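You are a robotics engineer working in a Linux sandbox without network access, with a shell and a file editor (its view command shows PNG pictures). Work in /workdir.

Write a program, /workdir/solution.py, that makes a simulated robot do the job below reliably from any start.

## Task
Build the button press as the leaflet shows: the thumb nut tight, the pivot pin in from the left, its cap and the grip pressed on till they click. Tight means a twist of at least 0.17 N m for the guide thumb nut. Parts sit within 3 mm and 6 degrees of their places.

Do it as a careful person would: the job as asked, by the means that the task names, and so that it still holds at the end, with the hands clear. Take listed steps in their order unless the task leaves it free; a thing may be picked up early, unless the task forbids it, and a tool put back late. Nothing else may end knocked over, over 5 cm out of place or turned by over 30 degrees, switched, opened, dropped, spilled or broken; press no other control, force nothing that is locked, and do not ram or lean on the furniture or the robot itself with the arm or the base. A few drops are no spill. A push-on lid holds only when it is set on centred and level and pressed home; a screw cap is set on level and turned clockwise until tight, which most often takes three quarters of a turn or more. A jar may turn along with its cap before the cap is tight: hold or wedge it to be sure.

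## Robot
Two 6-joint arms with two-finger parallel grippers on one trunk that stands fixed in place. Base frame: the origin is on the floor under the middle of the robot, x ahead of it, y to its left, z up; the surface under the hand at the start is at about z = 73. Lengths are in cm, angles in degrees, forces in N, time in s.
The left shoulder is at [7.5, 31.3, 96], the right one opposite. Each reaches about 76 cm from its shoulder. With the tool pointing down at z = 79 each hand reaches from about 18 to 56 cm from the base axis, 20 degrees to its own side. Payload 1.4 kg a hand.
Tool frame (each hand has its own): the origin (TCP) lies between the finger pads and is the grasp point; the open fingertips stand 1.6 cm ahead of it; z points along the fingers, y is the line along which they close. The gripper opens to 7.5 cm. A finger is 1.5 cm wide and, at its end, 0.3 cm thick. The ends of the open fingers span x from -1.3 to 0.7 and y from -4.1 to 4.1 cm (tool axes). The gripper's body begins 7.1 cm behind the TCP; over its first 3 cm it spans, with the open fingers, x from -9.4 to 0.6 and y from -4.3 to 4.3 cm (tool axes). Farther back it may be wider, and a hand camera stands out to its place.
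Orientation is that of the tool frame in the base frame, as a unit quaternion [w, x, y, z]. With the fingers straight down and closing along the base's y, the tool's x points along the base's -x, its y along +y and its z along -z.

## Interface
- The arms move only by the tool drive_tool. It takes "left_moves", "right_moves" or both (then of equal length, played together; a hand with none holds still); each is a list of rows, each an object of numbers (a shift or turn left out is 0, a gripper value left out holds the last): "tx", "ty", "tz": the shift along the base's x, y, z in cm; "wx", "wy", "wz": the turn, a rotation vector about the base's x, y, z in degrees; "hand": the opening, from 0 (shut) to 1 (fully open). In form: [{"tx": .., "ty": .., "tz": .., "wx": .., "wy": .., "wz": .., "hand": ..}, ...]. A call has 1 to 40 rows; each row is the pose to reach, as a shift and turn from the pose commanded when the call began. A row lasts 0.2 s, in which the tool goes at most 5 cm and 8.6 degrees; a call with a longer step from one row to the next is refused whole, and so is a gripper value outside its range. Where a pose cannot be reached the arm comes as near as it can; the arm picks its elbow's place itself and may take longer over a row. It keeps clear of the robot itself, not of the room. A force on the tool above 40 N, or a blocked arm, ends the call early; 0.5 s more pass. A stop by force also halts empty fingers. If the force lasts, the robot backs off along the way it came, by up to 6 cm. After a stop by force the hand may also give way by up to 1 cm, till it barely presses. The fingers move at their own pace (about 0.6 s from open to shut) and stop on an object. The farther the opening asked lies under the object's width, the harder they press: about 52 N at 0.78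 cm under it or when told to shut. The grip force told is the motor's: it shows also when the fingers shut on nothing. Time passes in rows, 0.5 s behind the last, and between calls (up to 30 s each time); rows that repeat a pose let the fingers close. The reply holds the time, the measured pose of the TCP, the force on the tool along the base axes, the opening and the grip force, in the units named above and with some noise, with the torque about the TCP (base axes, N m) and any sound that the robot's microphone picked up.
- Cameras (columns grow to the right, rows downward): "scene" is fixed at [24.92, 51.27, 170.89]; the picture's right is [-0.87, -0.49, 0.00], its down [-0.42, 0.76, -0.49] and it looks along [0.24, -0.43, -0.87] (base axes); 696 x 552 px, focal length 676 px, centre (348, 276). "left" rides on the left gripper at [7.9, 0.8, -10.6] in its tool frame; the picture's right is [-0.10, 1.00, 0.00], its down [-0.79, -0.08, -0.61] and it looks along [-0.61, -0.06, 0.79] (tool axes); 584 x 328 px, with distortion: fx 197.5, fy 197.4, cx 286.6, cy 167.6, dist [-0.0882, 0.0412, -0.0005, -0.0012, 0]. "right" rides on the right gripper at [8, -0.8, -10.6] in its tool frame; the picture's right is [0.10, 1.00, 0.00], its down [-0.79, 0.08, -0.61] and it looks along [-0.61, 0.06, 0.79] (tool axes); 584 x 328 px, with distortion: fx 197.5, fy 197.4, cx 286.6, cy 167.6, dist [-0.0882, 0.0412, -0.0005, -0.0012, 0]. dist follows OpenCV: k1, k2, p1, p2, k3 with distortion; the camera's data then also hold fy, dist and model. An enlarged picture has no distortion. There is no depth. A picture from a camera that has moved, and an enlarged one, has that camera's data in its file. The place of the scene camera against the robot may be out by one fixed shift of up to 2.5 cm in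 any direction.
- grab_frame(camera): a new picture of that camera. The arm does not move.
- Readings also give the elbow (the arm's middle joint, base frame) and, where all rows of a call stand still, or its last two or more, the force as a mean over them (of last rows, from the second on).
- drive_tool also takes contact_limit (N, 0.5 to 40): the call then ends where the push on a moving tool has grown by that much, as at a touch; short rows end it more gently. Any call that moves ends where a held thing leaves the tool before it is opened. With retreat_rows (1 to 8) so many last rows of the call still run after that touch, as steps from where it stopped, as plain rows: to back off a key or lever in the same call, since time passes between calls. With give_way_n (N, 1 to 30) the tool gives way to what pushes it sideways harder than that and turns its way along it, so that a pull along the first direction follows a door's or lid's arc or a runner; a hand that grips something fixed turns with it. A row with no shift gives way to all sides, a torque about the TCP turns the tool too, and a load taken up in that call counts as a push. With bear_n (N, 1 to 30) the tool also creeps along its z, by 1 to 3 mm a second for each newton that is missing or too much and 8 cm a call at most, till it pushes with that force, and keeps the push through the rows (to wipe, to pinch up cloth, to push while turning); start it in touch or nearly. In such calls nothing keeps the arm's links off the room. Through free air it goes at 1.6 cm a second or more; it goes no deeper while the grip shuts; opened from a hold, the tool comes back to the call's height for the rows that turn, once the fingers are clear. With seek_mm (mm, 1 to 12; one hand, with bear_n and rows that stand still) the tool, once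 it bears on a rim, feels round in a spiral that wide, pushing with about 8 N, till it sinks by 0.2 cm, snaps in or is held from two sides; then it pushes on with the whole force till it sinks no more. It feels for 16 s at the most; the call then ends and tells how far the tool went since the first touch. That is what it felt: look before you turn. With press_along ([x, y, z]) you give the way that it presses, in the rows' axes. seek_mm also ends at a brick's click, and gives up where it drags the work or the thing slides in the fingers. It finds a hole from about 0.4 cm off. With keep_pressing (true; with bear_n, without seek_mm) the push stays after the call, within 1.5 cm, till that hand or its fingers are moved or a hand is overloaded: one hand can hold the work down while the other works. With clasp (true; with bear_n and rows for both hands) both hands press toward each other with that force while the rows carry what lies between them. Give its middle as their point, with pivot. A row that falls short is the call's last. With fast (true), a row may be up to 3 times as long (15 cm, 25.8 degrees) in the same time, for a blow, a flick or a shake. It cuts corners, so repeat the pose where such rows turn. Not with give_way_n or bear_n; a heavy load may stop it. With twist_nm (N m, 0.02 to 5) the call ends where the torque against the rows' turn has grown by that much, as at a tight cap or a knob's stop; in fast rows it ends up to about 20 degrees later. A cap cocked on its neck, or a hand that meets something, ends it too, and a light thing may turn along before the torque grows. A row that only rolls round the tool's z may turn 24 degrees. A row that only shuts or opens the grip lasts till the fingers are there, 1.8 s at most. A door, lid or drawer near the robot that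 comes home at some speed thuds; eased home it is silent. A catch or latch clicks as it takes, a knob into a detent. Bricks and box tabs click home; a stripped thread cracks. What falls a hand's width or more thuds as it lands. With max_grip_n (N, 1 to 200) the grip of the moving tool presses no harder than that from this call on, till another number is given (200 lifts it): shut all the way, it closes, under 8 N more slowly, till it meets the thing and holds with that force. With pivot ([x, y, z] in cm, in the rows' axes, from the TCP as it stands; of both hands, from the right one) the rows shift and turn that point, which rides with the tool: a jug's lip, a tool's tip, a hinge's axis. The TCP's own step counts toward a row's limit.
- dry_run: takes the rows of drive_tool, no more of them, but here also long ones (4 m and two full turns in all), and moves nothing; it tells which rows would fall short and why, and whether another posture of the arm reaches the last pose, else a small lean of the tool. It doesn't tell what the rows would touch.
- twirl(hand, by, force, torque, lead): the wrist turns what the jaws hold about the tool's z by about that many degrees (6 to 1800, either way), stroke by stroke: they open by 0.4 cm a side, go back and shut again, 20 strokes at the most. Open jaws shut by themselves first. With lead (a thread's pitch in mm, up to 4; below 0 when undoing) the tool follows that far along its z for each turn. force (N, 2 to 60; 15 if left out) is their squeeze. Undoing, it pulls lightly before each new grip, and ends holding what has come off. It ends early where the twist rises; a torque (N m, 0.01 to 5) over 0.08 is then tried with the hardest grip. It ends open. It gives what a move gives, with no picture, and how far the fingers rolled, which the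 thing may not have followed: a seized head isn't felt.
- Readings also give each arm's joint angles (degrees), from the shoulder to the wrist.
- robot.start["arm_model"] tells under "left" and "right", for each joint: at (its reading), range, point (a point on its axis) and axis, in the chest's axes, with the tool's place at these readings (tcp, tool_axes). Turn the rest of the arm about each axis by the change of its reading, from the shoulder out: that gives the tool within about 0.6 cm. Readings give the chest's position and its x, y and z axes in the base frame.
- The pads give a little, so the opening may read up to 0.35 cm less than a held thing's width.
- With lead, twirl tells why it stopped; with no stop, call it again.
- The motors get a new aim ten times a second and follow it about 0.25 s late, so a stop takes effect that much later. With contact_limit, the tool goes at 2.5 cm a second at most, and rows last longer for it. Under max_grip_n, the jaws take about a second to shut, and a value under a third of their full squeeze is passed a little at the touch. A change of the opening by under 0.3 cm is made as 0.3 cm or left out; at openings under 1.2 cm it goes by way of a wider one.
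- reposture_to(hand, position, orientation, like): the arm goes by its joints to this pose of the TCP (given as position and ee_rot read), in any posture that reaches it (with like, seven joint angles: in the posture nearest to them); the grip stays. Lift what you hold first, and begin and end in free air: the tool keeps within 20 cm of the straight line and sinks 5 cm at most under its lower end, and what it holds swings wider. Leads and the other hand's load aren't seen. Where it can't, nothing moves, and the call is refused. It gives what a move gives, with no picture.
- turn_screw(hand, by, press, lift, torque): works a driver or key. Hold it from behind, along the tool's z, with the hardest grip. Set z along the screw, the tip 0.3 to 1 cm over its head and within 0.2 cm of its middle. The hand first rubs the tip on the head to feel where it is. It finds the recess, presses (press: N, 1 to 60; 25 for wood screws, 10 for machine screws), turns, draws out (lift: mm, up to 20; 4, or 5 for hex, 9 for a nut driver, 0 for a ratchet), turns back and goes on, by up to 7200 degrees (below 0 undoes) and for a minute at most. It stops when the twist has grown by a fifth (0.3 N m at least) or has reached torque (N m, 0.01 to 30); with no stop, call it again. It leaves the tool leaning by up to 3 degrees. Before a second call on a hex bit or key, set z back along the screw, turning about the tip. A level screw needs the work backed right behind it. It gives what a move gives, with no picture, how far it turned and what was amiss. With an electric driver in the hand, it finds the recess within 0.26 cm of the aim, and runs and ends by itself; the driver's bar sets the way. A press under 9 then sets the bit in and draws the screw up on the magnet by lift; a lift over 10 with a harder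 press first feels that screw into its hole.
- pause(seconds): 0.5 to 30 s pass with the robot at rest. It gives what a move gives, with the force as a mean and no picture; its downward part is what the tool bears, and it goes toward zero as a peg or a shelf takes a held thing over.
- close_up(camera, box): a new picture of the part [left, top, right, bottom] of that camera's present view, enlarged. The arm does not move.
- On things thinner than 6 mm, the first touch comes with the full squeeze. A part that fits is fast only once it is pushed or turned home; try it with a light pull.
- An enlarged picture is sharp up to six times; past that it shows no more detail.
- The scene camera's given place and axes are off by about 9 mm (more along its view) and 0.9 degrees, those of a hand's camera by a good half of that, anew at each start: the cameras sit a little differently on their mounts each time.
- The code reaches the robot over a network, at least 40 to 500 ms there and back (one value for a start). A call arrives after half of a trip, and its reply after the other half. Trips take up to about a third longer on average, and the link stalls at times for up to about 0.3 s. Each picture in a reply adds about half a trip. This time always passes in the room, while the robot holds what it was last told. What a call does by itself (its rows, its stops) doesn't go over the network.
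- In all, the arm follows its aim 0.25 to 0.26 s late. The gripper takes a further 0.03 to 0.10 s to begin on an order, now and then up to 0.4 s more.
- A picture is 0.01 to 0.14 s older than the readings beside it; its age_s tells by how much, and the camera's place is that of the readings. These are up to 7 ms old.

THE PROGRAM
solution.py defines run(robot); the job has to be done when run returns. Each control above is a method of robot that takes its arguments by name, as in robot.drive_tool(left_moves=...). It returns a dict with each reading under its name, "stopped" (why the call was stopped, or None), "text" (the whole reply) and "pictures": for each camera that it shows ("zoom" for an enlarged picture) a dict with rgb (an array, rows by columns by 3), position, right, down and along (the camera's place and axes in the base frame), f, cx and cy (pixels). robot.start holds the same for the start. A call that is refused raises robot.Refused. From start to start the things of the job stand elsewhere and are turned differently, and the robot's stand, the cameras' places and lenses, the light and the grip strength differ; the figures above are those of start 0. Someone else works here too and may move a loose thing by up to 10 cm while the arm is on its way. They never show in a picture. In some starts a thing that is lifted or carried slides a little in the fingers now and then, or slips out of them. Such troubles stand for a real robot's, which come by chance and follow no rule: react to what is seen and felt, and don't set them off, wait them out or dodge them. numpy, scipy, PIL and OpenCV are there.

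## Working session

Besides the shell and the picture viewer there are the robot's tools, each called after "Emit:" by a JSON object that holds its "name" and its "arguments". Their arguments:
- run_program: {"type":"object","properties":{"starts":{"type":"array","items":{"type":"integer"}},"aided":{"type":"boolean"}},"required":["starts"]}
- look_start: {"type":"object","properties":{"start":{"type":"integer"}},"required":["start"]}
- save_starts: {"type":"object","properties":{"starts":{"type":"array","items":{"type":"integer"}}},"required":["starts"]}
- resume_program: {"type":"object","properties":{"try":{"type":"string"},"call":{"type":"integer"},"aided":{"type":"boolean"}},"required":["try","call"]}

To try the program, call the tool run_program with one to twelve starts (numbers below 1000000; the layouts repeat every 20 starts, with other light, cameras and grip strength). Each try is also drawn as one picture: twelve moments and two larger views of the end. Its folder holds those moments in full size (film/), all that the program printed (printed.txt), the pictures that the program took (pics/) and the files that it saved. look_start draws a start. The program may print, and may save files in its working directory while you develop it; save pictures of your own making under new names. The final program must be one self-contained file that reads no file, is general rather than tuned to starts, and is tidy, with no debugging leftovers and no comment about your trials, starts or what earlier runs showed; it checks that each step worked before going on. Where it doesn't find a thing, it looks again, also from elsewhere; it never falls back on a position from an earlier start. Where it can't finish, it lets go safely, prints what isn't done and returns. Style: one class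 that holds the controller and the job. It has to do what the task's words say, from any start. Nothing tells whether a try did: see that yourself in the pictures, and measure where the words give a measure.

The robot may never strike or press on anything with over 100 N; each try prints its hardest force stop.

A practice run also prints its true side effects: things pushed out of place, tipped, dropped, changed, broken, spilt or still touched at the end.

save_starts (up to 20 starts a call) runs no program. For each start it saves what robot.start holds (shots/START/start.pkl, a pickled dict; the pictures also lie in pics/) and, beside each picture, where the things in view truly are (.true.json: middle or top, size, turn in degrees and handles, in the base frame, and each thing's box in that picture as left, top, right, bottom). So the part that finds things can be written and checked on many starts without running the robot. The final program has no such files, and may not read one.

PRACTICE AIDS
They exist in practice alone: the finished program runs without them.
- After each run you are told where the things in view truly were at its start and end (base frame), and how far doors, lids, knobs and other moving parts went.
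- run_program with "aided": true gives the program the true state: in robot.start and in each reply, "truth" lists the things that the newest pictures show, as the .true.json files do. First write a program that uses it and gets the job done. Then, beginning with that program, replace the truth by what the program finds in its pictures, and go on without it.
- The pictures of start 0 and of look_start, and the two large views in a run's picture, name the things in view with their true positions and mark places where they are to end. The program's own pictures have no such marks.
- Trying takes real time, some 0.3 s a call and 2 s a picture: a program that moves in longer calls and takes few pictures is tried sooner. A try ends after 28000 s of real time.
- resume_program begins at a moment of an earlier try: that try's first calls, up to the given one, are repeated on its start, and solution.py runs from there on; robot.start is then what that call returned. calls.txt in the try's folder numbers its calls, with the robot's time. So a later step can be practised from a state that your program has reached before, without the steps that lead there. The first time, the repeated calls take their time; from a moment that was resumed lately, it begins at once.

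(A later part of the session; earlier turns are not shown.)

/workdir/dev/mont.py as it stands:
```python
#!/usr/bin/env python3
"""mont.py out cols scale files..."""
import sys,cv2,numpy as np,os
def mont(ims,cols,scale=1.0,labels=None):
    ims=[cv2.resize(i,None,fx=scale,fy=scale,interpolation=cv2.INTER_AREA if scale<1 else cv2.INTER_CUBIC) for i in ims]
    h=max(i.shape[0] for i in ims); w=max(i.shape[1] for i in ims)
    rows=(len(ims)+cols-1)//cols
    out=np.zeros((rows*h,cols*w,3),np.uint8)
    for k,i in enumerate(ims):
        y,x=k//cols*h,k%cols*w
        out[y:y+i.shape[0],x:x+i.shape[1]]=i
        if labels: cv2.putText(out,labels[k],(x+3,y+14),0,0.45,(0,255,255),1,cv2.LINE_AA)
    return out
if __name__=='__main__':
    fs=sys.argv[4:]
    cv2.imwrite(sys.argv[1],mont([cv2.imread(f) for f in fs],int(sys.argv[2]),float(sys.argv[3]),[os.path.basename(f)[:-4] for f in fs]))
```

```bash
cd /workdir; cat src/g_haul.py; cat src/b_vision.py | sed -n 1,310p
```

```text
    # ------------------------------------------------------------ hauling the frame to where both hands can work on it

    def in_the_way(self, frames, name):
        """How near a loose part comes to the base of the frame at each of its poses."""
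        corners = corners_of(boxes_at(self.loose[name], PARTS[name].boxes))
        corners[:, 2] = self.level() + 2
        return distance(apply(inverse(frames), np.unique(corners.round(1), axis=0)), [box_of(*WOOD[:2], (-9, 20))]).min(-1)

    def haul_way(self):
        """Stances on the frame's way home: clear of what must stay, and past as few loose parts as may be."""
        start = stance_of(self.frame())
        staying = [*self.fixtures, *boxes_at(self.loose['block'], PARTS['block'].boxes), box_of((0, TABLE_FRONT), (-99, 99), (0, 99))]
        parts = [name for name in self.loose if name != 'block']

        def costs(ways):
            stances = np.concatenate([np.linspace(ways[:, i], ways[:, i + 1], 8, axis=1) for i in range(3)], 1)
            frames = frame_at(stances, self.level())
            tight = np.maximum(3 - distance(apply(frames, BASE_RIM), staying, 3.).min(-1), 0)
            swept = sum(np.clip(4 - self.in_the_way(frames, name).min(1), 0, 1.5) for name in parts)
            far = np.maximum(np.hypot(stances[..., 0] - 6, 30 - np.abs(stances[..., 1])) - 52, 0).mean(1)
            off = np.c_[ways[:, -1, :2] - HOME[:2], wrap(ways[:, -1, 2] - HOME[2])] / HOME_SPREAD
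            length = np.linalg.norm(np.diff(ways, axis=1) * STANCE_CM, axis=2).sum(1)
            return (tight ** 3).mean(1) * 3 + tight.max(1) + swept + far / 3 + 2 * (off ** 4).sum(1) + (off ** 2).sum(1) + length / 8

        swing, found = wrap(HOME[2] - start[2]), []
        for degrees in [swing, swing, swing - 360 * np.sign(swing) * (abs(swing) > 140)]:
            way = np.linspace(start, [*HOME[:2], start[2] + degrees], 4)
            for width in (8, 6, 5, 4, 3, 2, 2, 1, 1):
                ways = way + self.random.normal(size=(150, 4, 3)) * width / STANCE_CM * [[0], [1], [1], [.4]] * self.random.random((150, 4, 1))
                ways[0] = way
                cost = costs(ways)
                way = ways[cost.argmin()]
            found.append((cost.min(), way))
        way = min(found, key=lambda entry: entry[0])[1]
        marks = np.r_[0, np.cumsum(np.linalg.norm(np.diff(way, axis=0) * STANCE_CM, axis=1) + 1e-9)]
        return np.array([np.interp(np.linspace(0, marks[-1], 2 + int(marks[-1])), marks, column) for column in way.T]).T

    def haul_loads(self, hand, frames, grasp):
        """For each step from one pose of the frame to the next: the easiest wrench on it, and its share of what the hand bears."""
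        feet = apply(frames, FEET)
        wrenches, efforts = [], []
        for before, T, at, to in zip(frames, frames @ grasp, feet, feet[1:]):
            q = joints_for(hand, T)[0]
            forces = np.r_[[-Z], Z - FRICTION * unit(to - at)]
            arms = np.r_[[apply(before, FRAME_MIDDLE + .8 * Y)], at] - T[:3, 3]
            choices = -FOOT_LOADS @ np.c_[forces, np.cross(arms, forces) / 100]
            J = jacobian(hand, q, (0, 0, 0))
            leads = np.degrees(choices @ np.r_[np.degrees(J[:3]) / 100, J[3:]] / STIFFNESS)
            shares = np.c_[leads / MOST_LEAD, choices[:, 3:] @ T[:3, :3] / GRASP_BEARS]
            effort = (shares ** 6).sum(1) ** (1 / 6) + (self.spare_angle(hand, q + leads) < 0)
            wrenches.append(choices[effort.argmin()])
            efforts.append(effort.min())
        return np.array(wrenches), np.array(efforts)

    def haul_grasp(self, way):
        """The hand and the grasp on the frame that take it farthest along a way with ease, and how many stances that is."""
        frames, plans = frame_at(way[:41], self.level()), []
        for hand in SIDE:
            q, spare = self.reach(hand, frames[:, None] @ HAUL_GRASPS)
            q_back, spare_back = self.reach(hand, frames[0] @ HAUL_GRASPS @ shift(0, 0, -4))
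            able = np.logical_and.accumulate((spare > 3) & (np.abs(q[..., 4]) < 65) & (spare_back > 2))
            others = self.obstacles(hand, ['arm', 'frame'])
            for i in np.flatnonzero(able[1]):
                if self.room(hand, np.array([q[0, i], q_back[i]]), 7., boxes_at(frames[0], FRAME_BOXES))[0].min() > .3:
                    count = np.logical_and.accumulate(able[:, i] & (self.room(hand, q[:, i], 7., others)[1] > 1)).sum()
                    if count > 1:
                        efforts = np.repeat(self.haul_loads(hand, frames[:count:2] if count > 2 else frames[:2], HAUL_GRASPS[i])[1], 2)
                        steps = np.arange(1, count)
                        worst = np.maximum.accumulate(np.resize(np.r_[efforts, efforts[-1]], count - 1))
                        cost = worst + 1.5 * np.maximum(worst - .85, 0) + 2.5 * (1 / steps - 1 / len(way)) + self.random.random() / 20
                        plans.append((cost.min(), hand, HAUL_GRASPS[i], steps[cost.argmin()] + 1))
        if not plans:
            raise Trouble('no hand reaches the frame')
        return min(plans, key=lambda plan: plan[0])[1:]

    def haul(self, way):
        """Takes the frame by its top, bears part of its weight and slides it some way."""
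        hand, grasp, count = self.haul_grasp(way)
        before = self.frame()
        q = self.reach(hand, before @ grasp @ shift(0, 0, -4))[0]
        self.clear_of(hand, q)
        self.travel(hand, q, 7.)
        if not self.look_at_frame(hand, apply(before, (0, 3, 17)), 11, 1.) or np.abs(between(before, self.frame())).max() > 2.5:
            return
        self.slide(hand, self.frame() @ grasp, 1.)
        self.settle(hand, self.frame() @ grasp, within=.2)
        self.set_gap(hand, 0, max_grip_n=200)
        if abs(self.gap[hand] - 3.75) < .5:
            self.drag(hand, way[:count] + np.outer(.7 ** np.arange(count), stance_gap(way[0], stance_of(self.frame()))))
        self.follow(hand, self.joints(hand)[None], free=False)
        self.set_gap(hand, FULL_GAP)
        self.slide(hand, self.tool(hand) @ shift(0, 0, -3), 1., free=False)

    def drag(self, hand, way):
        """Slides the held frame through stances, aiming farther ahead where it lags."""
        grasp, level = inverse(self.frame()) @ self.tool(hand), self.level()
        wrenches = self.haul_loads(hand, frame_at(way, level), grasp)[0]
        rows = [(0, wrenches[0] * share) for share in (.3, .6, .85)] + list(enumerate(wrenches, 1))
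        rows += rows[-1:] * 5
        ahead, here = np.zeros(3), way[0]
        for first in range(0, len(rows), 7):
            steps, loads = map(np.array, zip(*rows[first:first + 7]))
            done = self.push(hand, frame_at(way[steps] + ahead, level) @ grasp, (0, 0, 0), loads[:, :3], loads[:, 3:])
            T = self.tool(hand)
            R = turn(2, heading(T[:3, 1]) - heading(grasp[:3, 1]))
            here = stance_of(pose(R, T[:3, 3] - R @ grasp[:3, 3]))
            behind = stance_gap(here, way[steps[-1]])
            if not done or np.linalg.norm(behind * STANCE_CM) > 4.5 or self.gap[hand] < 3:
                break
            ahead += .6 * behind
        if done:
            self.push(hand, self.tool(hand), (0, 0, 0), np.outer([.6, .3, 0], loads[-1, :3]), np.outer([.6, .3, 0], loads[-1, 3:]))
        self.unsettle_frame(1.5, 5, frame_at(here, level))

    def clear_away(self, name, keep_off=()):
        """Sets a loose part down at a free place where it is easy to take."""
        hand, grasp, place = self.plan(name, SIDE, 0, keep_off)
        if self.take(hand, name, grasp):
            self.set_down(hand, place, keep_off)

    def bring_home(self):
        """Brings the frame to where both hands can work on it, and first clears its way."""
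        way = None
        for _ in range(25):
            here = stance_of(self.frame())
            if (np.abs(stance_gap(here, HOME)) < .8 * HOME_SPREAD).all():
                return
            if way is None or np.linalg.norm(stance_gap(here, way) * STANCE_CM, axis=1).min() > 3.5:
                way = self.haul_way()
            way = way[np.linalg.norm(stance_gap(here, way) * STANCE_CM, axis=1).argmin():]
            if len(way) < 3:
                return
            frames = frame_at(way, self.level())
            hindering = [name for name in self.loose if name != 'block' and self.hinders(frames, name)]
            try:
                if hindering:
                    self.clear_away(hindering[0], [box for T in frames[::-2] for box in boxes_at(T, FRAME_BOXES[:1])])
                else:
                    self.haul(way)
            except Trouble as trouble:
                self.recover(trouble)
            self.survey()
        raise Trouble('the frame could not be brought within reach')

    def hinders(self, frames, name):
        near = self.in_the_way(frames, name)
        return near.min() < min(2.5, near[0] - .3) or near[-1] < 2.5
# ---------------------------------------------------------------- shapes, as the cameras see them
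# A shape holds points on its edges (with their direction), on rims (with the normals to both sides), cones and
# points along tubes (these three show only as outlines) and convex solids (which hide what lies behind them).

FACES = 14
NOTHING = dict(edges=np.zeros((0, 6)), rims=np.zeros((0, 4, 3)), cones=np.zeros((0, 9)), tubes=np.zeros((0, 7)),
               solids=np.zeros((0, FACES + 2, 4)))


def join(*shapes):
    return {k: np.concatenate([NOTHING[k]] + [s[k] for s in shapes if k in s]) for k in NOTHING}


def moved(T, shape):
    edges, rims, cones, tubes, solids = join(shape).values()
    R = T[:3, :3].T
    normals = solids[..., :3] @ R
    return dict(edges=np.c_[apply(T, edges[:, :3]), edges[:, 3:] @ R], rims=rims @ R + np.outer([1, 0, 0, 0], T[:3, 3]),
                cones=np.c_[apply(T, cones[:, :3]), cones[:, 3:6] @ R, cones[:, 6:]],
                tubes=np.c_[apply(T, tubes[:, :3]), tubes[:, 3:6] @ R, tubes[:, 6:]],
                solids=np.concatenate([normals, solids[..., 3:] + (normals @ T[:3, 3])[..., None]], -1))


def wire(points, step=.25):
    points, edges = np.array(points, float), []
        n = max(1, round(np.linalg.norm(b - a) / step))
        edges.append(np.c_[a + (np.arange(n)[:, None] + .5) / n * (b - a), np.tile(unit(b - a), (n, 1))])
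    return dict(edges=np.vstack(edges))


def ring(radius, at, axis=Z, step=.12):
    a = np.linspace(0, 2 * np.pi, max(16, round(2 * np.pi * radius / step)), endpoint=False)
    edges = np.c_[radius * np.cos(a), radius * np.sin(a), 0 * a, -np.sin(a), np.cos(a), 0 * a]
    return moved(along(axis, at), dict(edges=edges))


def solid(planes):
    planes = np.array(planes, float)
    planes /= np.linalg.norm(planes[:, :3], axis=1)[:, None]
    return dict(solids=planes[np.arange(FACES + 2) % len(planes)][None])


def hull(points):
    return solid(np.unique(ConvexHull(points).equations.round(4), axis=0) * [1, 1, 1, -1])


def block(x, y, z):
    return solid([(-1, 0, 0, -x[0]), (1, 0, 0, x[1]), (0, -1, 0, -y[0]), (0, 1, 0, y[1]), (0, 0, -1, -z[0]), (0, 0, 1, z[1])])


def loop(x, y, z):
    return [(x[0], y[0], z), (x[1], y[0], z), (x[1], y[1], z), (x[0], y[1], z), (x[0], y[0], z)]


def brick(x, y, z, step=.25):
    low, high = loop(x, y, z[0]), loop(x, y, z[1])
    return join(block(x, y, z), wire(low, step), wire(high, step), *[wire(pair, step) for pair in zip(low[:4], high)])


def rod(a, b, radius):
    a, b = np.array(a, float), np.array(b, float)
    return dict(cones=np.r_[a, unit(b - a), radius, radius, np.linalg.norm(b - a)][None])


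def lathe(profile, at=(0, 0, 0), axis=Z, smooth=False):
    """A turned shape from (radius, height) pairs; a smooth one has an edge only at its foot, and rims elsewhere."""
    shapes = [ring(r, (0, 0, z)) for r, z in profile]
    runs = np.diff([*profile, (0, profile[-1][1])], axis=0)
    for i in range(1, len(profile)) if smooth else ():
        points, tangents = np.split(shapes[i]['edges'], 2, 1)
        normals = [rise * np.cross(tangents, Z) - run * Z for run, rise in runs[i - 1:i + 1]]
        shapes[i] = dict(rims=np.stack([points, tangents, *normals], 1))
    inset = np.cos(np.pi / FACES)
    for (r0, z0), (r1, z1) in zip(profile, profile[1:]):
        if z1 > z0:
            slope = (r1 - r0) / (z1 - z0)
            sides = [(np.cos(a), np.sin(a), -slope * inset, (r0 - slope * z0) * inset)
                     for a in np.arange(FACES) * 2 * np.pi / FACES]
            shapes += [dict(cones=np.array([[0, 0, z0, 0, 0, 1, r0, r1, z1 - z0]])),
                       solid(sides + [(0, 0, -1, -z0), (0, 0, 1, z1)])]
    return moved(along(axis, at), join(*shapes))


def coil(radius, thickness, turns, heights):
    """Wire wound about the z axis, with its middle at these heights after so many turns."""
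    t = np.arange(0, turns[-1], .025)
    points = np.c_[radius * turn(2, 360 * t)[..., 0][:, :2], np.interp(t, turns, heights)]
    tubes = np.c_[points, unit(np.gradient(points, axis=0)), 0 * t + thickness / 2]
    return join(dict(tubes=tubes, solids=lathe([(radius - .02, heights[0]), (radius - .02, heights[-1] - .06)])['solids']))


def variants(shape):
    """The ways in which a shape may show: a coil's wire may begin anywhere around its axis."""
    return [moved(pose(turn(2, a)), shape) for a in range(0, 360, 60)] if len(shape['tubes']) else [shape]


def shadow_of(boxes):
    """Boxes as a shape that only hides."""
    return join(*[moved(b.pose, block(*np.c_[-b.half, b.half])) for b in boxes])


def hidden(points, eye, solids, grow=-.015):
    """Which points have a solid between them and the eye."""
    if not len(solids) or not len(points):
        return np.zeros(len(points), bool)
    normals, points = np.float32(solids[..., :3].reshape(-1, 3).T), np.float32(points)
    room = np.float32(solids[..., 3].ravel() + grow) - points @ normals
    rate = (np.float32(eye) - points) @ normals
    t = (room / np.where(np.abs(rate) < 1e-9, np.float32(1e-9), rate)).reshape(len(points), len(solids), -1)
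    entering = rate.reshape(t.shape) <= -1e-9
    return (np.where(entering, t, 0).max(2) < np.where(entering, 1, t).min(2)).any(1)


def contour(shape, eye):
    """Edge points of a shape, with its outlines as the eye sees them."""
    rims = shape['rims']
    rims = rims[(rims[:, 2:] * (eye - rims[:, :1])).sum(2).prod(1) < 0]
    middle, tangent, radius = np.split(shape['tubes'], [3, 6], 1)
    across = radius * unit(np.cross(tangent, eye - middle))
    edges = [shape['edges'], rims[:, :2].reshape(-1, 6), np.c_[middle + across, tangent], np.c_[middle - across, tangent]]
    for cone in shape['cones']:
        foot, axis, (r0, r1, height) = cone[:3], cone[3:6], cone[6:]
        rise = (eye - foot) @ axis
        side = eye - foot - axis * rise
        cos = (r0 + (r1 - r0) / height * rise) / max(np.linalg.norm(side), 1e-9)
        if abs(cos) < 1:
            f = np.linspace(0, 1, 2 * max(1, round(height / (.1 if height < 3 else .25))) + 1)[1::2, None]
            side = unit(side)
            across = np.sqrt(1 - cos ** 2) * np.cross(axis, side)
            for out in (side * cos + across, side * cos - across):
                line = axis * height + out * (r1 - r0)
                edges.append(np.c_[foot + out * r0 + f * line, np.tile(unit(line), (len(f), 1))])
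    return np.vstack(edges)


# ---------------------------------------------------------------- matching shapes to pictures
# A view is a dict: the picture, its gradients, the lens, the camera's pose and the cover that may hide things.

Match = namedtuple('Match', 'pose score count information')


def make_view(picture, camera):
    rgb = np.asarray(picture['rgb'])
    image = cv2.GaussianBlur(np.log(rgb.astype(np.float32) + 25), (0, 0), 1.)
    gx, gy = cv2.Sobel(image, -1, 1, 0, scale=1 / 8), cv2.Sobel(image, -1, 0, 1, scale=1 / 8)
    total = np.ones((1, 3), np.float32)
    tensor = cv2.merge([cv2.transform(product, total) for product in (gx * gx, gx * gy, gy * gy)])
    grain = np.sqrt(np.percentile(tensor[::3, ::3, 0] + tensor[::3, ::3, 2], 40))
    return dict(rgb=rgb, tensor=tensor, grain=max(.002, 1.5 * float(grain)), camera=camera, cover=NOTHING, maps={},
                f=picture['f'], centre=np.array([picture['cx'], picture['cy']]) - .5, size=np.array(rgb.shape[1::-1]))


def project(view, points):
    seen = apply(inverse(view['camera']), points)
    return view['centre'] + view['f'] * seen[..., :2] / np.maximum(seen[..., 2:], .5)


def on_level(view, pixels, z):
    """Where the rays through pixels meet the height z."""
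    pixels = np.asarray(pixels, float)
    rays = np.concatenate([(pixels - view['centre']) / view['f'], np.ones(pixels.shape[:-1] + (1,))], -1)
    rays, eye = rays @ view['camera'][:3, :3].T, view['camera'][:3, 3]
    return eye + rays * (z - eye[2]) / np.minimum(rays[..., 2:], -1e-3)


def in_view(view, points, border=3):
    uv = project(view, points)
    ahead = (points - view['camera'][:3, 3]) @ view['camera'][:3, 2] > 2
    return ahead & ((uv > border) & (uv < view['size'] - 1 - border)).all(-1)


def outline(shape, T, view, border=3):
    """The edge points of a shape at T that the view shows."""
    eye = apply(inverse(T), view['camera'][:3, 3])
    edges = contour(shape, eye)
    edges = edges[in_view(view, apply(T, edges[:, :3]), border)]
    edges = edges[np.abs((unit(eye - edges[:, :3]) * edges[:, 3:]).sum(1)) < .97]
    edges = edges[~hidden(edges[:, :3], eye, shape['solids'])]
    return edges[~hidden(apply(T, edges[:, :3]), view['camera'][:3, 3], view['cover']['solids'], .03)]


def pixels_of(view, T, edges):
    """Pixels of edge points and the normals there."""
    uv = project(view, apply(T, edges[:, :3]))
    tangent = unit(project(view, apply(T, edges[:, :3] + .01 * edges[:, 3:])) - uv)
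    return uv, np.c_[-tangent[:, 1], tangent[:, 0]]


def contrast(tensor, nx, ny):
    across = tensor[..., 0] * nx * nx + 2 * tensor[..., 1] * nx * ny + tensor[..., 2] * ny * ny
    return np.sqrt(np.maximum(3 * across - 2 * (tensor[..., 0] + tensor[..., 2]), 0))


def strength(view, value):
    value = np.maximum(value - .7 * view['grain'], 0)
    return value / (value + 2.5 * view['grain'])


def crossings(view, uv, normals, reach):
    """Offsets and strengths of the picture's edges along each normal."""
    steps = np.arange(-reach - 1, reach + 2.)
    grid = np.float32(uv[:, None] + normals[:, None] * steps[:, None])
    tangent = np.float32(normals[:, None, ::-1] * [1, -1])
    tensor = sum(cv2.remap(view['tensor'], grid + k * tangent, None, cv2.INTER_LINEAR) for k in (-2, 0, 2)) / 3
    value = contrast(tensor, normals[:, :1], normals[:, 1:])
    before, here, after = value[:, :-2], value[:, 1:-1], value[:, 2:]
    peak = (here >= before) & (here > after)
    fine = .5 * (before - after) / np.minimum(before - 2 * here + after, -1e-9)
    return steps[1:-1] + np.where(peak, fine, 0), np.where(peak, strength(view, here), 0)


def fit(shape, T, view, trust, widths=(4, 2, 1)):
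    """Draws a shape's edges onto those of the view; trust is the information of the pose T, in its own axes."""
    prior = T
    for width in widths:
        edges = outline(shape, T, view)
        if not len(edges):
            return Match(T, 0., 0, np.zeros((6, 6)))
        points, (uv, normals) = edges[:, :3], pixels_of(view, T, edges)
        offsets, strengths = crossings(view, uv, normals, int(2.5 * width + 2))
        for _ in range(4):
            M = inverse(view['camera']) @ T
            seen = apply(M, points)
            errors = offsets - ((project(view, apply(T, points)) - uv) * normals).sum(1)[:, None]
            likeness = strengths * np.exp(-.5 * (errors / width) ** 2)
            best = np.arange(len(points)), likeness.argmax(1)
            J = (np.c_[normals, -(normals * seen[:, :2]).sum(1) / seen[:, 2]] * view['f'] / seen[:, 2:]) @ M[:3, :3]
            J = np.c_[J, np.radians(np.cross(points, J))]
            weight = .3 * likeness[best] / width ** 2
            information = J.T @ (J * weight[:, None])
            T = nudge(T, np.linalg.solve(information + trust, J.T @ (weight * errors[best]) - trust @ between(prior, T)))
    return Match(T, float(likeness[best].mean()), len(points), information)


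def trust_of(*spread):
    return np.diag(1 / np.array(spread, float) ** 2)


def edge_maps(view, cell):
    """Edge strength in eight directions, pooled over cells of that many pixels."""
    if cell not in view['maps']:
        maps = [strength(view, contrast(view['tensor'], np.float32(np.cos(a)), np.float32(np.sin(a))))
                for a in np.arange(8) * np.pi / 8]
        view['maps'][cell] = [cv2.dilate(m, np.ones((cell + 1, cell + 1), np.uint8))[::cell, ::cell] for m in maps]
    return view['maps'][cell]


def sweep(shape, T, view, reach, cell):
    """Scores of the shape's outline when it is slid over the picture by up to reach pixels."""
    edges = outline(shape, T, view, -(reach // 2))
    edges, n = edges[::len(edges) // 200 + 1], reach // cell
    total = np.zeros((2 * n + 1, 2 * n + 1), np.float32)
    if len(edges) < 10:
        return total
    uv, normals = pixels_of(view, T, edges)
    maps = edge_maps(view, cell)
    rows, columns = maps[0].shape
    for (x, y), k in zip(np.round(uv / cell).astype(int), np.round(heading(normals) / 22.5).astype(int) % 8):
        x0, x1, y0, y1 = max(x - n, 0), min(x + n + 1, columns), max(y - n, 0), min(y + n + 1, rows)
        if x1 > x0 and y1 > y0:
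            total[y0 - y + n:y1 - y + n, x0 - x + n:x1 - x + n] += maps[k][y0:y1, x0:x1]
    return total / len(edges)


def search(shape, poses, view, reach, trust, middle, level=False, cell=2, tries=4):
    """The best fit from several poses, each slid by up to reach cm across the view (with level: over the table)."""
    seeds, shapes = [], variants(shape)
    for T, shape in product(poses, shapes):
        centre = apply(T, middle)
        depth = max(apply(inverse(view['camera']), centre)[2], 3.)
        scores = sweep(shape, T, view, int(min(reach * view['f'] / depth, 300)) + cell, cell)
        peaks = np.argwhere((scores == cv2.dilate(scores, np.ones((5, 5)))) & (scores > .75 * scores.max()))
        for y, x in peaks[np.argsort(-scores[tuple(peaks.T)])[:tries]]:
            slide = (np.array([x, y]) - len(scores) // 2) * cell
            step = (on_level(view, project(view, centre) + slide, centre[2]) - centre if level
                    else view['camera'][:3, :2] @ slide * depth / view['f'])
            seeds.append((scores[y, x], shape, shift(step) @ T))
    seeds.sort(key=lambda seed: -seed[0])
    fits = [fit(shape, T, view, trust, (1.5 * cell, 2, 1)) for _, shape, T in seeds[:tries + len(shapes) - 1]]
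    return max(fits, key=lambda match: match.score, default=Match(poses[0], 0., 0, np.zeros((6, 6))))


def tints(rgb, white):
    """Which pixels are green, yellow, red, black or grey, if white is the table's colour."""
    r, g, b = np.moveaxis((np.float32(rgb) + 4) / (white + 4), -1, 0)
    masks = dict(green=(g > 1.22 * r) & (g > 1.04 * b), yellow=(r > 1.25 * b) & (g > 1.12 * b) & (r > .95 * g),
                 red=(r > 1.3 * g) & (g < 1.15 * b))
    plain = ~(masks['green'] | masks['yellow'] | masks['red'])
    return dict(masks, black=~masks['green'] & (r + g + b < 2.1), grey=plain)


def tint_share(view, points, tint):
    """The share of the points at which the view shows that tint."""
    points = points[in_view(view, points)]
    points = points[~hidden(points, view['camera'][:3, 3], view['cover']['solids'])]
    columns, rows = project(view, points).round().astype(int).T
    return tints(view['rgb'][rows, columns], view['white'])[tint].sum() / max(len(points), 1)


def clutter(view, pixels):
    """Strength of the edges that run in more than one direction within that many pixels."""
    xx, xy, yy = np.moveaxis(view['tensor'], -1, 0)
    weight = strength(view, np.sqrt(xx + yy) / 1.5) ** 2 / (xx + yy + 1e-12)
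    xx, xy, yy = (cv2.GaussianBlur(product * weight, (0, 0), pixels) for product in (xx, xy, yy))
    return (xx + yy) / 2 - np.hypot((xx - yy) / 2, xy)
```

```bash
cd /workdir; cat res.sh dev/ed.py dev/off.py dev/full.py dev/show.py; ls runs | tail -20; nproc; free -g; df -h /workdir | tail -1
```

```text
#!/bin/bash
# res.sh RUN TAG : build a resume solution
cd /workdir; s=${1##*start}; (cat dev/res.py; echo "RESUME={$s:'/workdir/runs/$1/cp/$2.pkl'}"; [ -n "$3" ] && cat $3) > /tmp/tail.py; python build.py /tmp/tail.py; grep "CHECKPOINT $2 " runs/$1/log.txt
import re,glob
def sub(old,new,count=1):
    hits=[f for f in sorted(glob.glob('/workdir/src/*.py')) if old in open(f).read()]
    assert len(hits)>=1,('not found',old[:80])
    n=sum(open(f).read().count(old) for f in hits)
    assert count is None or n==count,('count',n,old[:80])
    for f in hits:
        t=open(f).read();open(f,'w').write(t.replace(old,new))
def method(name,new):
    """replace a method (or remove it if new is empty)"""
    for f in sorted(glob.glob('/workdir/src/*.py')):
        t=open(f).read();m=re.search(r'^(    @staticmethod\n)?    def '+name+r'\(.*?(?=^    (?:def |@|# -----)|^def |^class |\Z)',t,re.S|re.M)
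        if m:
            tail=m.group(0)[len(m.group(0).rstrip('\n')):]
            open(f,'w').write(t[:m.start()]+(new.strip('\n')+tail if new else '')+t[m.end():]);return
    raise AssertionError(name)
def after(name,new):
    for f in sorted(glob.glob('/workdir/src/*.py')):
        t=open(f).read();m=re.search(r'^    def '+name+r'\(.*?(?=^    (?:def |@|# -----)|^def |^class |\Z)',t,re.S|re.M)
        if m:
            body=m.group(0).rstrip('\n');tail=m.group(0)[len(body):]
            open(f,'w').write(t[:m.start()]+body+'\n\n'+new.strip('\n')+tail+t[m.end():]);return
    raise AssertionError(name)
"""offline builder from saved starts (true layout)"""
import sys,pickle,json,time,glob
__name0=__name__
G={'__name__':'offline'}
exec(open('/workdir/dev/sol.py').read()+'\n'+open('/workdir/dev/spy.py').read(),G)
globals().update({k:v for k,v in G.items() if not k.startswith('__')})
from lay import truth
class Fake:
    Refused=Exception
    def __init__(s,n): s.start=pickle.load(open(f'/workdir/shots/{n}/start.pkl','rb'))
def make(n):
    s=Spy(Fake(n));s.robot.truth={k:dict(v,centre=v.get('centre',v.get('middle'))) for k,v in truth(n).items()}
    s.frame_anchor=s.true_frame();s.true_parts()
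    if 'block' not in s.loose: a,b=s.loose['pin'][:3,3],s.loose['die'][:3,3];s.loose['block']=pose(turn(2,heading(b-a)),[*a[:2],73])
    for h in SIDE: s.read[h]=np.array([50.*SIDE[h],-55,135,45,0,0])
    return s
def at(x,y,yaw): return pose(turn(2,yaw),[x,y,73])@shift(-FRAME_MIDDLE)
def load(run,tag):
    d=sorted(glob.glob('/workdir/runs/'+run+'*'))[-1];f=Fake(0);f.start['pictures']=pickle.load(open(f'{d}/cp/{tag}.pkl','rb'))['lens'];s=Spy(f);s.restore(f'{d}/cp/{tag}.pkl');return s
def run(robot):
    cv2.setNumThreads(1);s=Spy(robot);guarded(s,s.build)
#!/usr/bin/env python3
"""show.py rundir cols scale ids... -> /tmp/a.png with fitted outlines (id 'r12' = raw)"""
import sys,pickle,cv2,numpy as np,glob
from mont import mont
d=sorted(glob.glob('/workdir/runs/'+sys.argv[1]+'*'))[-1];S=pickle.load(open(d+'/shots.pkl','rb'));ims=[];lab=[]
for a in sys.argv[4:]:
    n=int(a.lstrip('r'));s=S[n];im=cv2.imread(f"{d}/v/{s['n']:03d}.png");F=sorted(s['fits'].values(),key=lambda f:-f[0])[:3]
    if a[0]!='r':
        for (sc,uv,_),col in zip(F,[(0,255,255),(255,0,255),(255,255,0)]):
            for u in uv: cv2.circle(im,tuple(np.round(u*16).astype(int)),14,col,-1,cv2.LINE_AA,4)
    ims.append(cv2.resize(im,None,fx=584/im.shape[1],fy=584/im.shape[1],interpolation=cv2.INTER_AREA) if im.shape[1]!=584 else im);lab.append(f"{s['n']} {s['name']} {s['by']} "+' '.join(f'{f[0]:.2f}' for f in F))
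cv2.imwrite('/tmp/a.png',mont(ims,int(sys.argv[2]),float(sys.argv[3]),lab))
038_start13
038_start5
039_start3
040_start0
040_start12
040_start3
040_start5
041_start3
042_start40
042_start42
042_start43
042_start48
042_start52
042_start55
043_start0
043_start1
043_start3
043_start4
044_start1
044_start4
2
               total        used        free      shared  buff/cache   available
Mem:               3           0           3           0           0           3
Swap:              0           0           0
/dev/vda        252G  7.8G   74G  10% /
```

```bash
cd /workdir; grep -n "STEP guide" -A60 runs/042_start48/log.txt | cut -c1-200 | head -75
```

```text
251:[#458 t=600 real=625 cpu=117] STEP guide
252-[#458 t=600 real=625 cpu=117] plan guide right 25 None
253-   v221 guide loose 0.79 [ 0.01 -0.   -0.3 ]
254-   v222 guide loose 0.54 [-0.01 -0.08  0.11]
255-   settle in 3
256-   v223 right held True 0.57 [-0.14 -0.01  0.06] [-0.23  0.25 -0.11]
257-[#471 t=622 real=635 cpu=118] take right guide True gap 4.38 [-22.  57.  83.  63.   9. -21.]
258-   v224 right frame ok 0.74 [ 0.    0.01 -0.02 -0.04  0.03  0.04]
259-   v225 right held True 0.74 [0.07 0.   0.  ] [-0.01 -0.04 -0.02]
260-   v226 left frame ok 0.54 [-0.25 -0.03 -0.01 -0.   -0.02 -2.87]
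261-   v227 left held True 0.69 [-0.06 -0.01  0.16] [-0.59 -0.08 -0.09]
262-   settle in 4
263-   v228 right frame ok 0.74 [ 0.32  0.14  0.   -0.   -0.    3.22]
264-   v229 right held True 0.73 [-0.03 -0.01  0.01] [-0.01 -0.08 -0.08]
265-   v230 left frame ok 0.61 [ 0.03  0.02 -0.03 -0.02 -0.01 -0.39]
266-   v231 left held True 0.71 [-0.03  0.01  0.07] [-0.01 -0.11 -0.05]
267-   settle in 4
268-   v232 right frame ok 0.72 [-0.03  0.01 -0.01 -0.01  0.01  0.16]
269-   v233 right held True 0.74 [-0.05 -0.03 -0.01] [-0.02 -0.08  0.07]
270-   v234 left frame ok 0.59 [-0.   -0.   -0.   -0.   -0.   -0.03]
271-   v235 left held True 0.66 [-0.    0.02  0.03] [0.03 0.1  0.11]
272-   settle in 4
273-   v236 right frame ok 0.72 [-0.01  0.   -0.   -0.    0.    0.06]
274-   v237 right held True 0.78 [-0.  0.  0.] [ 0.01  0.05 -0.  ]
275-   v238 left frame ok 0.60 [-0.   -0.01 -0.   -0.   -0.01  0.03]
276-   v239 left held True 0.74 [-0.01  0.    0.01] [ 0.03  0.03 -0.02]
277-   #508 rock [-0.09 -0.1   1.97] -> [ 0.17 -0.25  0.98 -0.68 -1.05 -0.27] lag [-0.6 -1.7 -0.7 -0.8] [0.4 0.4 0.5 0.4]
278-[#508 t=660 real=674 cpu=120] enter ['right'] None
279-   #509 lower [ 0.17 -0.25  0.98] -> [ 0.11 -0.26 -0.1  -0.35  0.24 -0.05] lag [-0.6 -1.7 -0.7 -0.8] [0.4 0.4 0.5 0.4]
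280-[#509 t=661 real=675 cpu=120] lower ['right'] True
281-   v240 right frame ok 0.74 [-0.    0.   -0.   -0.    0.    0.02]
282-   v241 right held True 0.74 [-0.   -0.    0.01] [ 0.   -0.16 -0.03]
283-   v242 left frame ok 0.63 [-0.38 -0.03 -0.    0.    0.   -1.61]
284-   v243 left held True 0.75 [ 0.01  0.01 -0.05] [ 0.14  0.43 -0.01]
285-[#513 t=661 real=678 cpu=121] leave TROUBLE the guide is beside its place
286-[#513 t=661 real=678 cpu=121] TROUBLE guide the guide is beside its place
287-   v244 right held True 0.64 [-0.05  0.21  0.25] [ 3.72  0.04 -0.02]
288-[#520 t=676 real=690 cpu=121] set_down ['right'] None
289-[#520 t=676 real=690 cpu=121] recover [Trouble('the guide is beside its place')] None
290-   v245 scene frame ok 0.69 [ 0.2   0.01 -0.03  0.01  0.01  1.28]
291-   v247 block loose 0.80 [-0.16  0.2  -0.06]
292-   v248 pin loose 0.68 [-0.22  0.28  0.02]
293-   v249 grip loose 0.75 [-0.06  0.23  0.  ]
294-   v250 ram loose 0.71 [-0.15  0.18  0.08]
295-   v251 bush loose 0.80 [-0.22  0.29 -0.03]
296-   v252 spring loose 0.58 [-0.17  0.21 -0.12]
297-   v253 lever loose 0.78 [-0.1   0.34 -0.07]
298-   v254 nut loose 0.78 [-0.16  0.22  0.01]
299-[#532 t=691 real=706 cpu=125] survey 10 pics; sought [] errors {'grip': 1.7, 'bush': 1.7, 'cap': 35.3, 'lever': 1.8} frame [ 48.5   -5.54 -88.33] ([47.5, -6.5], -89.0, 0)
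300:[#532 t=691 real=706 cpu=125] STEP guide
301-[#532 t=691 real=706 cpu=125] plan guide right 10 None
302-   v255 guide loose 0.48 [-0.23  0.15  0.03]
303-   settle in 3
304-   v256 guide loose 0.52 [ 0.02 -0.04 -0.16]
305-   v257 right held True 0.62 [0.03 0.01 0.01] [-0.44 -0.03 -0.1 ]
306-[#546 t=714 real=716 cpu=126] take right guide True gap 4.38 [ 12.  49.  88.  52.   2. -10.]
307-   v258 right frame ok 0.70 [-0.01  0.   -0.01 -0.01  0.02  0.12]
308-   v259 right held None 0.00 [-0.01  0.   -0.  ] [0.   0.   0.01]
309-   v260 left frame ok 0.74 [-0.01 -0.   -0.02 -0.02 -0.01 -0.09]
310-   v261 left held True 0.71 [0.05 0.07 0.04] [-0.03  0.29  0.34]
311-   settle in 4
312-   v262 right frame ok 0.68 [ 0.01  0.   -0.   -0.01 -0.    0.05]
313-   v263 right held None 0.00 [ 0.    0.01 -0.  ] [-0. -0. -0.]
314-   v264 left frame ok 0.73 [-0.01  0.01 -0.02 -0.    0.01 -0.08]
315-   v265 left held True 0.71 [0.01 0.04 0.03] [0.12 0.08 0.16]
316-   settle in 4
317-   v266 right frame ok 0.68 [ 0.    0.01 -0.   -0.    0.    0.05]
318-   v267 right held None 0.00 [-0.  0. -0.] [ 0.01  0.   -0.  ]
319-   v268 left frame ok 0.72 [-0.01  0.01 -0.01 -0.    0.01 -0.06]
320-   v269 left held True 0.72 [0.   0.02 0.02] [0.11 0.04 0.  ]
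321-   settle in 4
322-   #575 rock [ 0.04 -0.05  2.06] -> [ 0.21 -0.14  1.03 -0.3  -1.07 -0.09] lag [-0.5 -1.8 -0.8 -0.9] [0.3 0.4 0.5 0.2]
323-[#575 t=746 real=750 cpu=128] enter ['right'] None
324-   #576 lower [ 0.21 -0.14  1.03] -> [ 0.19 -0.19  0.02 -0.09 -0.56 -0.2 ] lag [-0.5 -1.8 -0.8 -0.9] [0.3 0.4 0.5 0.2]
325-[#576 t=748 real=752 cpu=128] lower ['right'] True
```

```bash
cd /workdir; grep -n "STEP lever" -A70 runs/042_start55/log.txt | cut -c1-220 | head -90
```

```text
402:[#711 t=1237 real=1194 cpu=120] STEP lever
403-[#711 t=1237 real=1194 cpu=120] plan lever right 0 [ 45.48 -36.24]
404-   v303 lever loose 0.71 [ 0.03 -0.18 -0.01]
405-   v304 lever loose 0.69 [ 0.04 -0.06 -0.03]
406-   v305 right held True 0.80 [ 0.17 -0.02 -0.02] [ 0.46 -0.17 -0.32]
407-[#722 t=1256 real=1204 cpu=121] take right lever True gap 1.59 [-30.  32. 118.  30.   0. -43.]
408-   v306 right held True 0.78 [ 0.15 -0.12 -0.05] [ 0.   -0.27 -0.09]
409-[#728 t=1267 real=1215 cpu=121] set_down ['right'] None
410-[#728 t=1267 real=1215 cpu=121] plan lever right 25 None
411-   v307 lever loose 0.85 [ 0.15  0.15 -0.42]
412-   v308 lever loose 0.85 [-0.06 -0.11  0.1 ]
413-   v309 right held True 0.52 [ 0.19 -0.19 -0.67] [-1.14 -1.24 -0.37]
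414-[#739 t=1283 real=1224 cpu=122] take right lever True gap 1.65 [-22.  38. 107.  34.  25.  84.]
415-   v310 right frame ok 0.68 [ 0.01 -0.    0.    0.01 -0.   -0.01]
416-   v311 right held True 0.70 [-0.01 -0.11 -0.24] [ 0.08 -0.62  0.31]
417-   v312 left frame ok 0.61 [-0. -0. -0.  0.  0.  0.]
418-   v313 left held True 0.80 [-0.    0.02 -0.03] [ 1.15 -0.05 -0.1 ]
419-   settle in 4
420-   v314 right frame ok 0.63 [ 0. -0. -0. -0.  0. -0.]
421-   v315 right held True 0.72 [ 0.01 -0.01 -0.01] [ 0.01 -0.2   0.04]
422-   v316 left frame ok 0.61 [-0.01 -0.    0.    0.    0.    0.01]
423-   v317 left held True 0.81 [-0.   -0.01 -0.01] [ 0.09 -0.04 -0.02]
424-   settle in 4
425-   #760 put_lever [ 0.07 -0.02  2.92] -> [ 0.32  0.33  2.3   2.15 -0.33 -0.44] lag [-0.6 -1.8 -0.3 -2.1] [0.4 0.5 0.6 0.4]
426-   v318 right frame ok 0.65 [ 0.   -0.   -0.    0.    0.   -0.01]
427-   v319 right held True 0.74 [0.01 0.07 0.21] [ 1.74 -0.2  -0.  ]
428-   v320 left frame ok 0.64 [-0. -0.  0.  0.  0.  0.]
429-   v321 left held True 0.73 [0.   0.04 0.01] [ 0.68 -0.01 -0.07]
430-   settle in 4
431-   v322 right frame ok 0.65 [ 0.   -0.    0.01  0.01 -0.   -0.  ]
432-   v323 right held True 0.78 [0.   0.01 0.02] [ 0.11 -0.11  0.02]
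433-   v324 left frame ok 0.64 [ 0.  0. -0. -0. -0. -0.]
434-   v325 left held True 0.81 [0.   0.03 0.01] [ 0.26 -0.03 -0.05]
435-   settle in 4
436-   #779 put_lever [-0.08  0.05  2.8 ] -> [-0.72  0.37  2.42  2.    2.17  0.68] lag [-0.5 -2.1 -0.7 -2.1] [0.5 0.1 0.4 0.2]
437-   v326 right frame ok 0.68 [ 0.01 -0.   -0.01 -0.    0.   -0.01]
438-   v327 right held True 0.78 [-0.06  0.02  0.1 ] [ 0.72 -0.02  0.05]
439-   v328 left frame ok 0.63 [ 0. -0. -0. -0. -0. -0.]
440-   v329 left held True 0.80 [ 0.01 -0.01  0.05] [ 0.25 -0.02 -0.07]
441-   v330 right frame ok 0.67 [ 0.    0.   -0.01 -0.    0.   -0.  ]
442-   v331 right held True 0.77 [ 0. -0. -0.] [ 0.01 -0.01  0.  ]
443-   v332 left frame ok 0.62 [ 0. -0. -0. -0. -0. -0.]
444-   v333 left held True 0.81 [ 0.   -0.03  0.  ] [ 0.   -0.03 -0.02]
445-   settle in 4
446-   #795 put_lever [-0.18  0.03  2.91] -> [ 0.29  0.11  2.35  1.9  -0.29 -0.15] lag [-0.5 -2.2 -0.4 -2. ] [ 0.5 -0.2  0.5 -0. ]
447-   v334 right frame ok 0.64 [ 0. -0. -0.  0.  0. -0.]
448-   v335 right held True 0.74 [0.01 0.02 0.06] [ 0.53 -0.05  0.04]
449-   v336 left frame ok 0.65 [ 0.  0. -0. -0. -0. -0.]
450-   v337 left held True 0.82 [0.   0.   0.04] [ 0.3  -0.03 -0.05]
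451-   #802 put_lever [0.05 0.02 2.86] -> [-0.75  0.5   2.45  2.44  1.97  0.79] lag [-0.5 -2.2 -0.4 -2. ] [ 0.5 -0.2  0.5 -0. ]
452-[#803 t=1360 real=1313 cpu=126] TROUBLE lever the lever does not go into the fork
453-   v338 right held True 0.71 [-0.04 -0.16 -0.18] [-1.07  0.22  0.11]
454-[#810 t=1371 real=1320 cpu=126] set_down ['right'] None
455-[#810 t=1371 real=1320 cpu=126] recover [Trouble('the lever does not go into the fork')] None
456-   v339 scene frame ok 0.66 [0. 0. 0. 0. 0. 0.]
457-   v341 block loose 0.86 [-0.   -0.03 -0.02]
458-   v342 pin loose 0.61 [-0.   -0.03  0.01]
459-   v343 grip loose 0.61 [-0.03 -0.03 -0.22]
460-   v344 cap loose 0.74 [-0.02 -0.03 -0.01]
461-   v345 lever loose 0.83 [-0.03  0.14 -0.01]
462-[#819 t=1383 real=1331 cpu=129] survey 7 pics; sought [] errors {} frame [ 47.45 -15.3  -87.29] ([47.8, -15.2], -88.0, 0)
463:[#819 t=1383 real=1331 cpu=129] STEP lever
464-[#819 t=1383 real=1331 cpu=129] plan lever right 25 None
465-   v346 lever loose 0.79 [ 0.37  0.01 -0.4 ]
466-   settle in 3
467-   v347 lever loose 0.77 [-0.08  0.01  0.11]
468-   v348 right held True 0.70 [ 0.05 -0.08  0.14] [ 0.25  0.01 -0.25]
469-[#832 t=1404 real=1342 cpu=130] take right lever True gap 1.59 [ -2.  30. 122.   5.   3.   5.]
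470-   v349 right frame ok 0.69 [ 0.01 -0.   -0.    0.   -0.   -0.  ]
471-   v350 right held True 0.71 [ 0.01 -0.02  0.02] [-0.01 -0.19 -0.03]
472-   v351 left frame ok 0.69 [ 0.01  0.   -0.01 -0.   -0.   -0.01]
473-   v352 left held True 0.78 [ 0.01 -0.16  0.09] [-0.49 -0.09 -0.06]
474-   settle in 4
475-   v353 right frame ok 0.69 [ 0. -0. -0.  0.  0. -0.]
476-   v354 right held True 0.69 [-0.   -0.01  0.01] [-0.   -0.04 -0.01]
477-   v355 left frame ok 0.65 [ 0. -0. -0. -0. -0.  0.]
478-   v356 left held True 0.81 [ 0.   -0.    0.01] [ 0.02 -0.04 -0.03]
479-   #851 put_lever [ 0.08 -0.04  2.81] -> [-0.03  0.04 -0.12 -0.89 -0.14 -0.  ] lag [-0.7 -1.9 -0.3 -1.8] [ 0.3  0.4  1.1 -0.2]
480-   v357 right frame ok 0.69 [ 0. -0. -0.  0.  0. -0.]
481-   v358 right held True 0.66 [0.   0.02 0.05] [ 0.41  0.06 -0.05]
482-   v359 left frame ok 0.64 [ 0.  0. -0. -0. -0. -0.]
483-   v360 left held True 0.71 [ 0.   -0.    0.02] [ 0.13  0.03 -0.01]
484-   settle in 4
485-   #860 put_lever [ 0.13 -0.03  0.24] -> [ 0.04  0.06 -0.11  0.04  0.12  0.07] lag [-0.7 -2.1 -0.2 -1.8] [ 0.3  0.4  1.1 -0.2]
486-   v361 right frame ok 0.69 [ 0. -0. -0.  0.  0. -0.]
487-   v362 right held True 0.67 [-0.01  0.01  0.01] [0.2  0.1  0.04]
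488-   v363 left frame ok 0.67 [ 0.  0. -0. -0. -0. -0.]
489-   v364 left held True 0.67 [ 0.   -0.01  0.04] [ 0.11  0.03 -0.01]
490-[#867 t=1447 real=1398 cpu=132] leave ['right'] None
491-   v365 right frame ok 0.59 [-0.   -0.   -0.01 -0.    0.01 -0.  ]
```

```bash
cd /workdir/dev; export OMP_NUM_THREADS=1 OPENBLAS_NUM_THREADS=1; python show.py 042_start55 3 1 318 319 321 326 327 329 && cp /tmp/a.png /tmp/b.png; python show.py 042_start48 2 1 238 240 242 243
```

```text
(no output)
```

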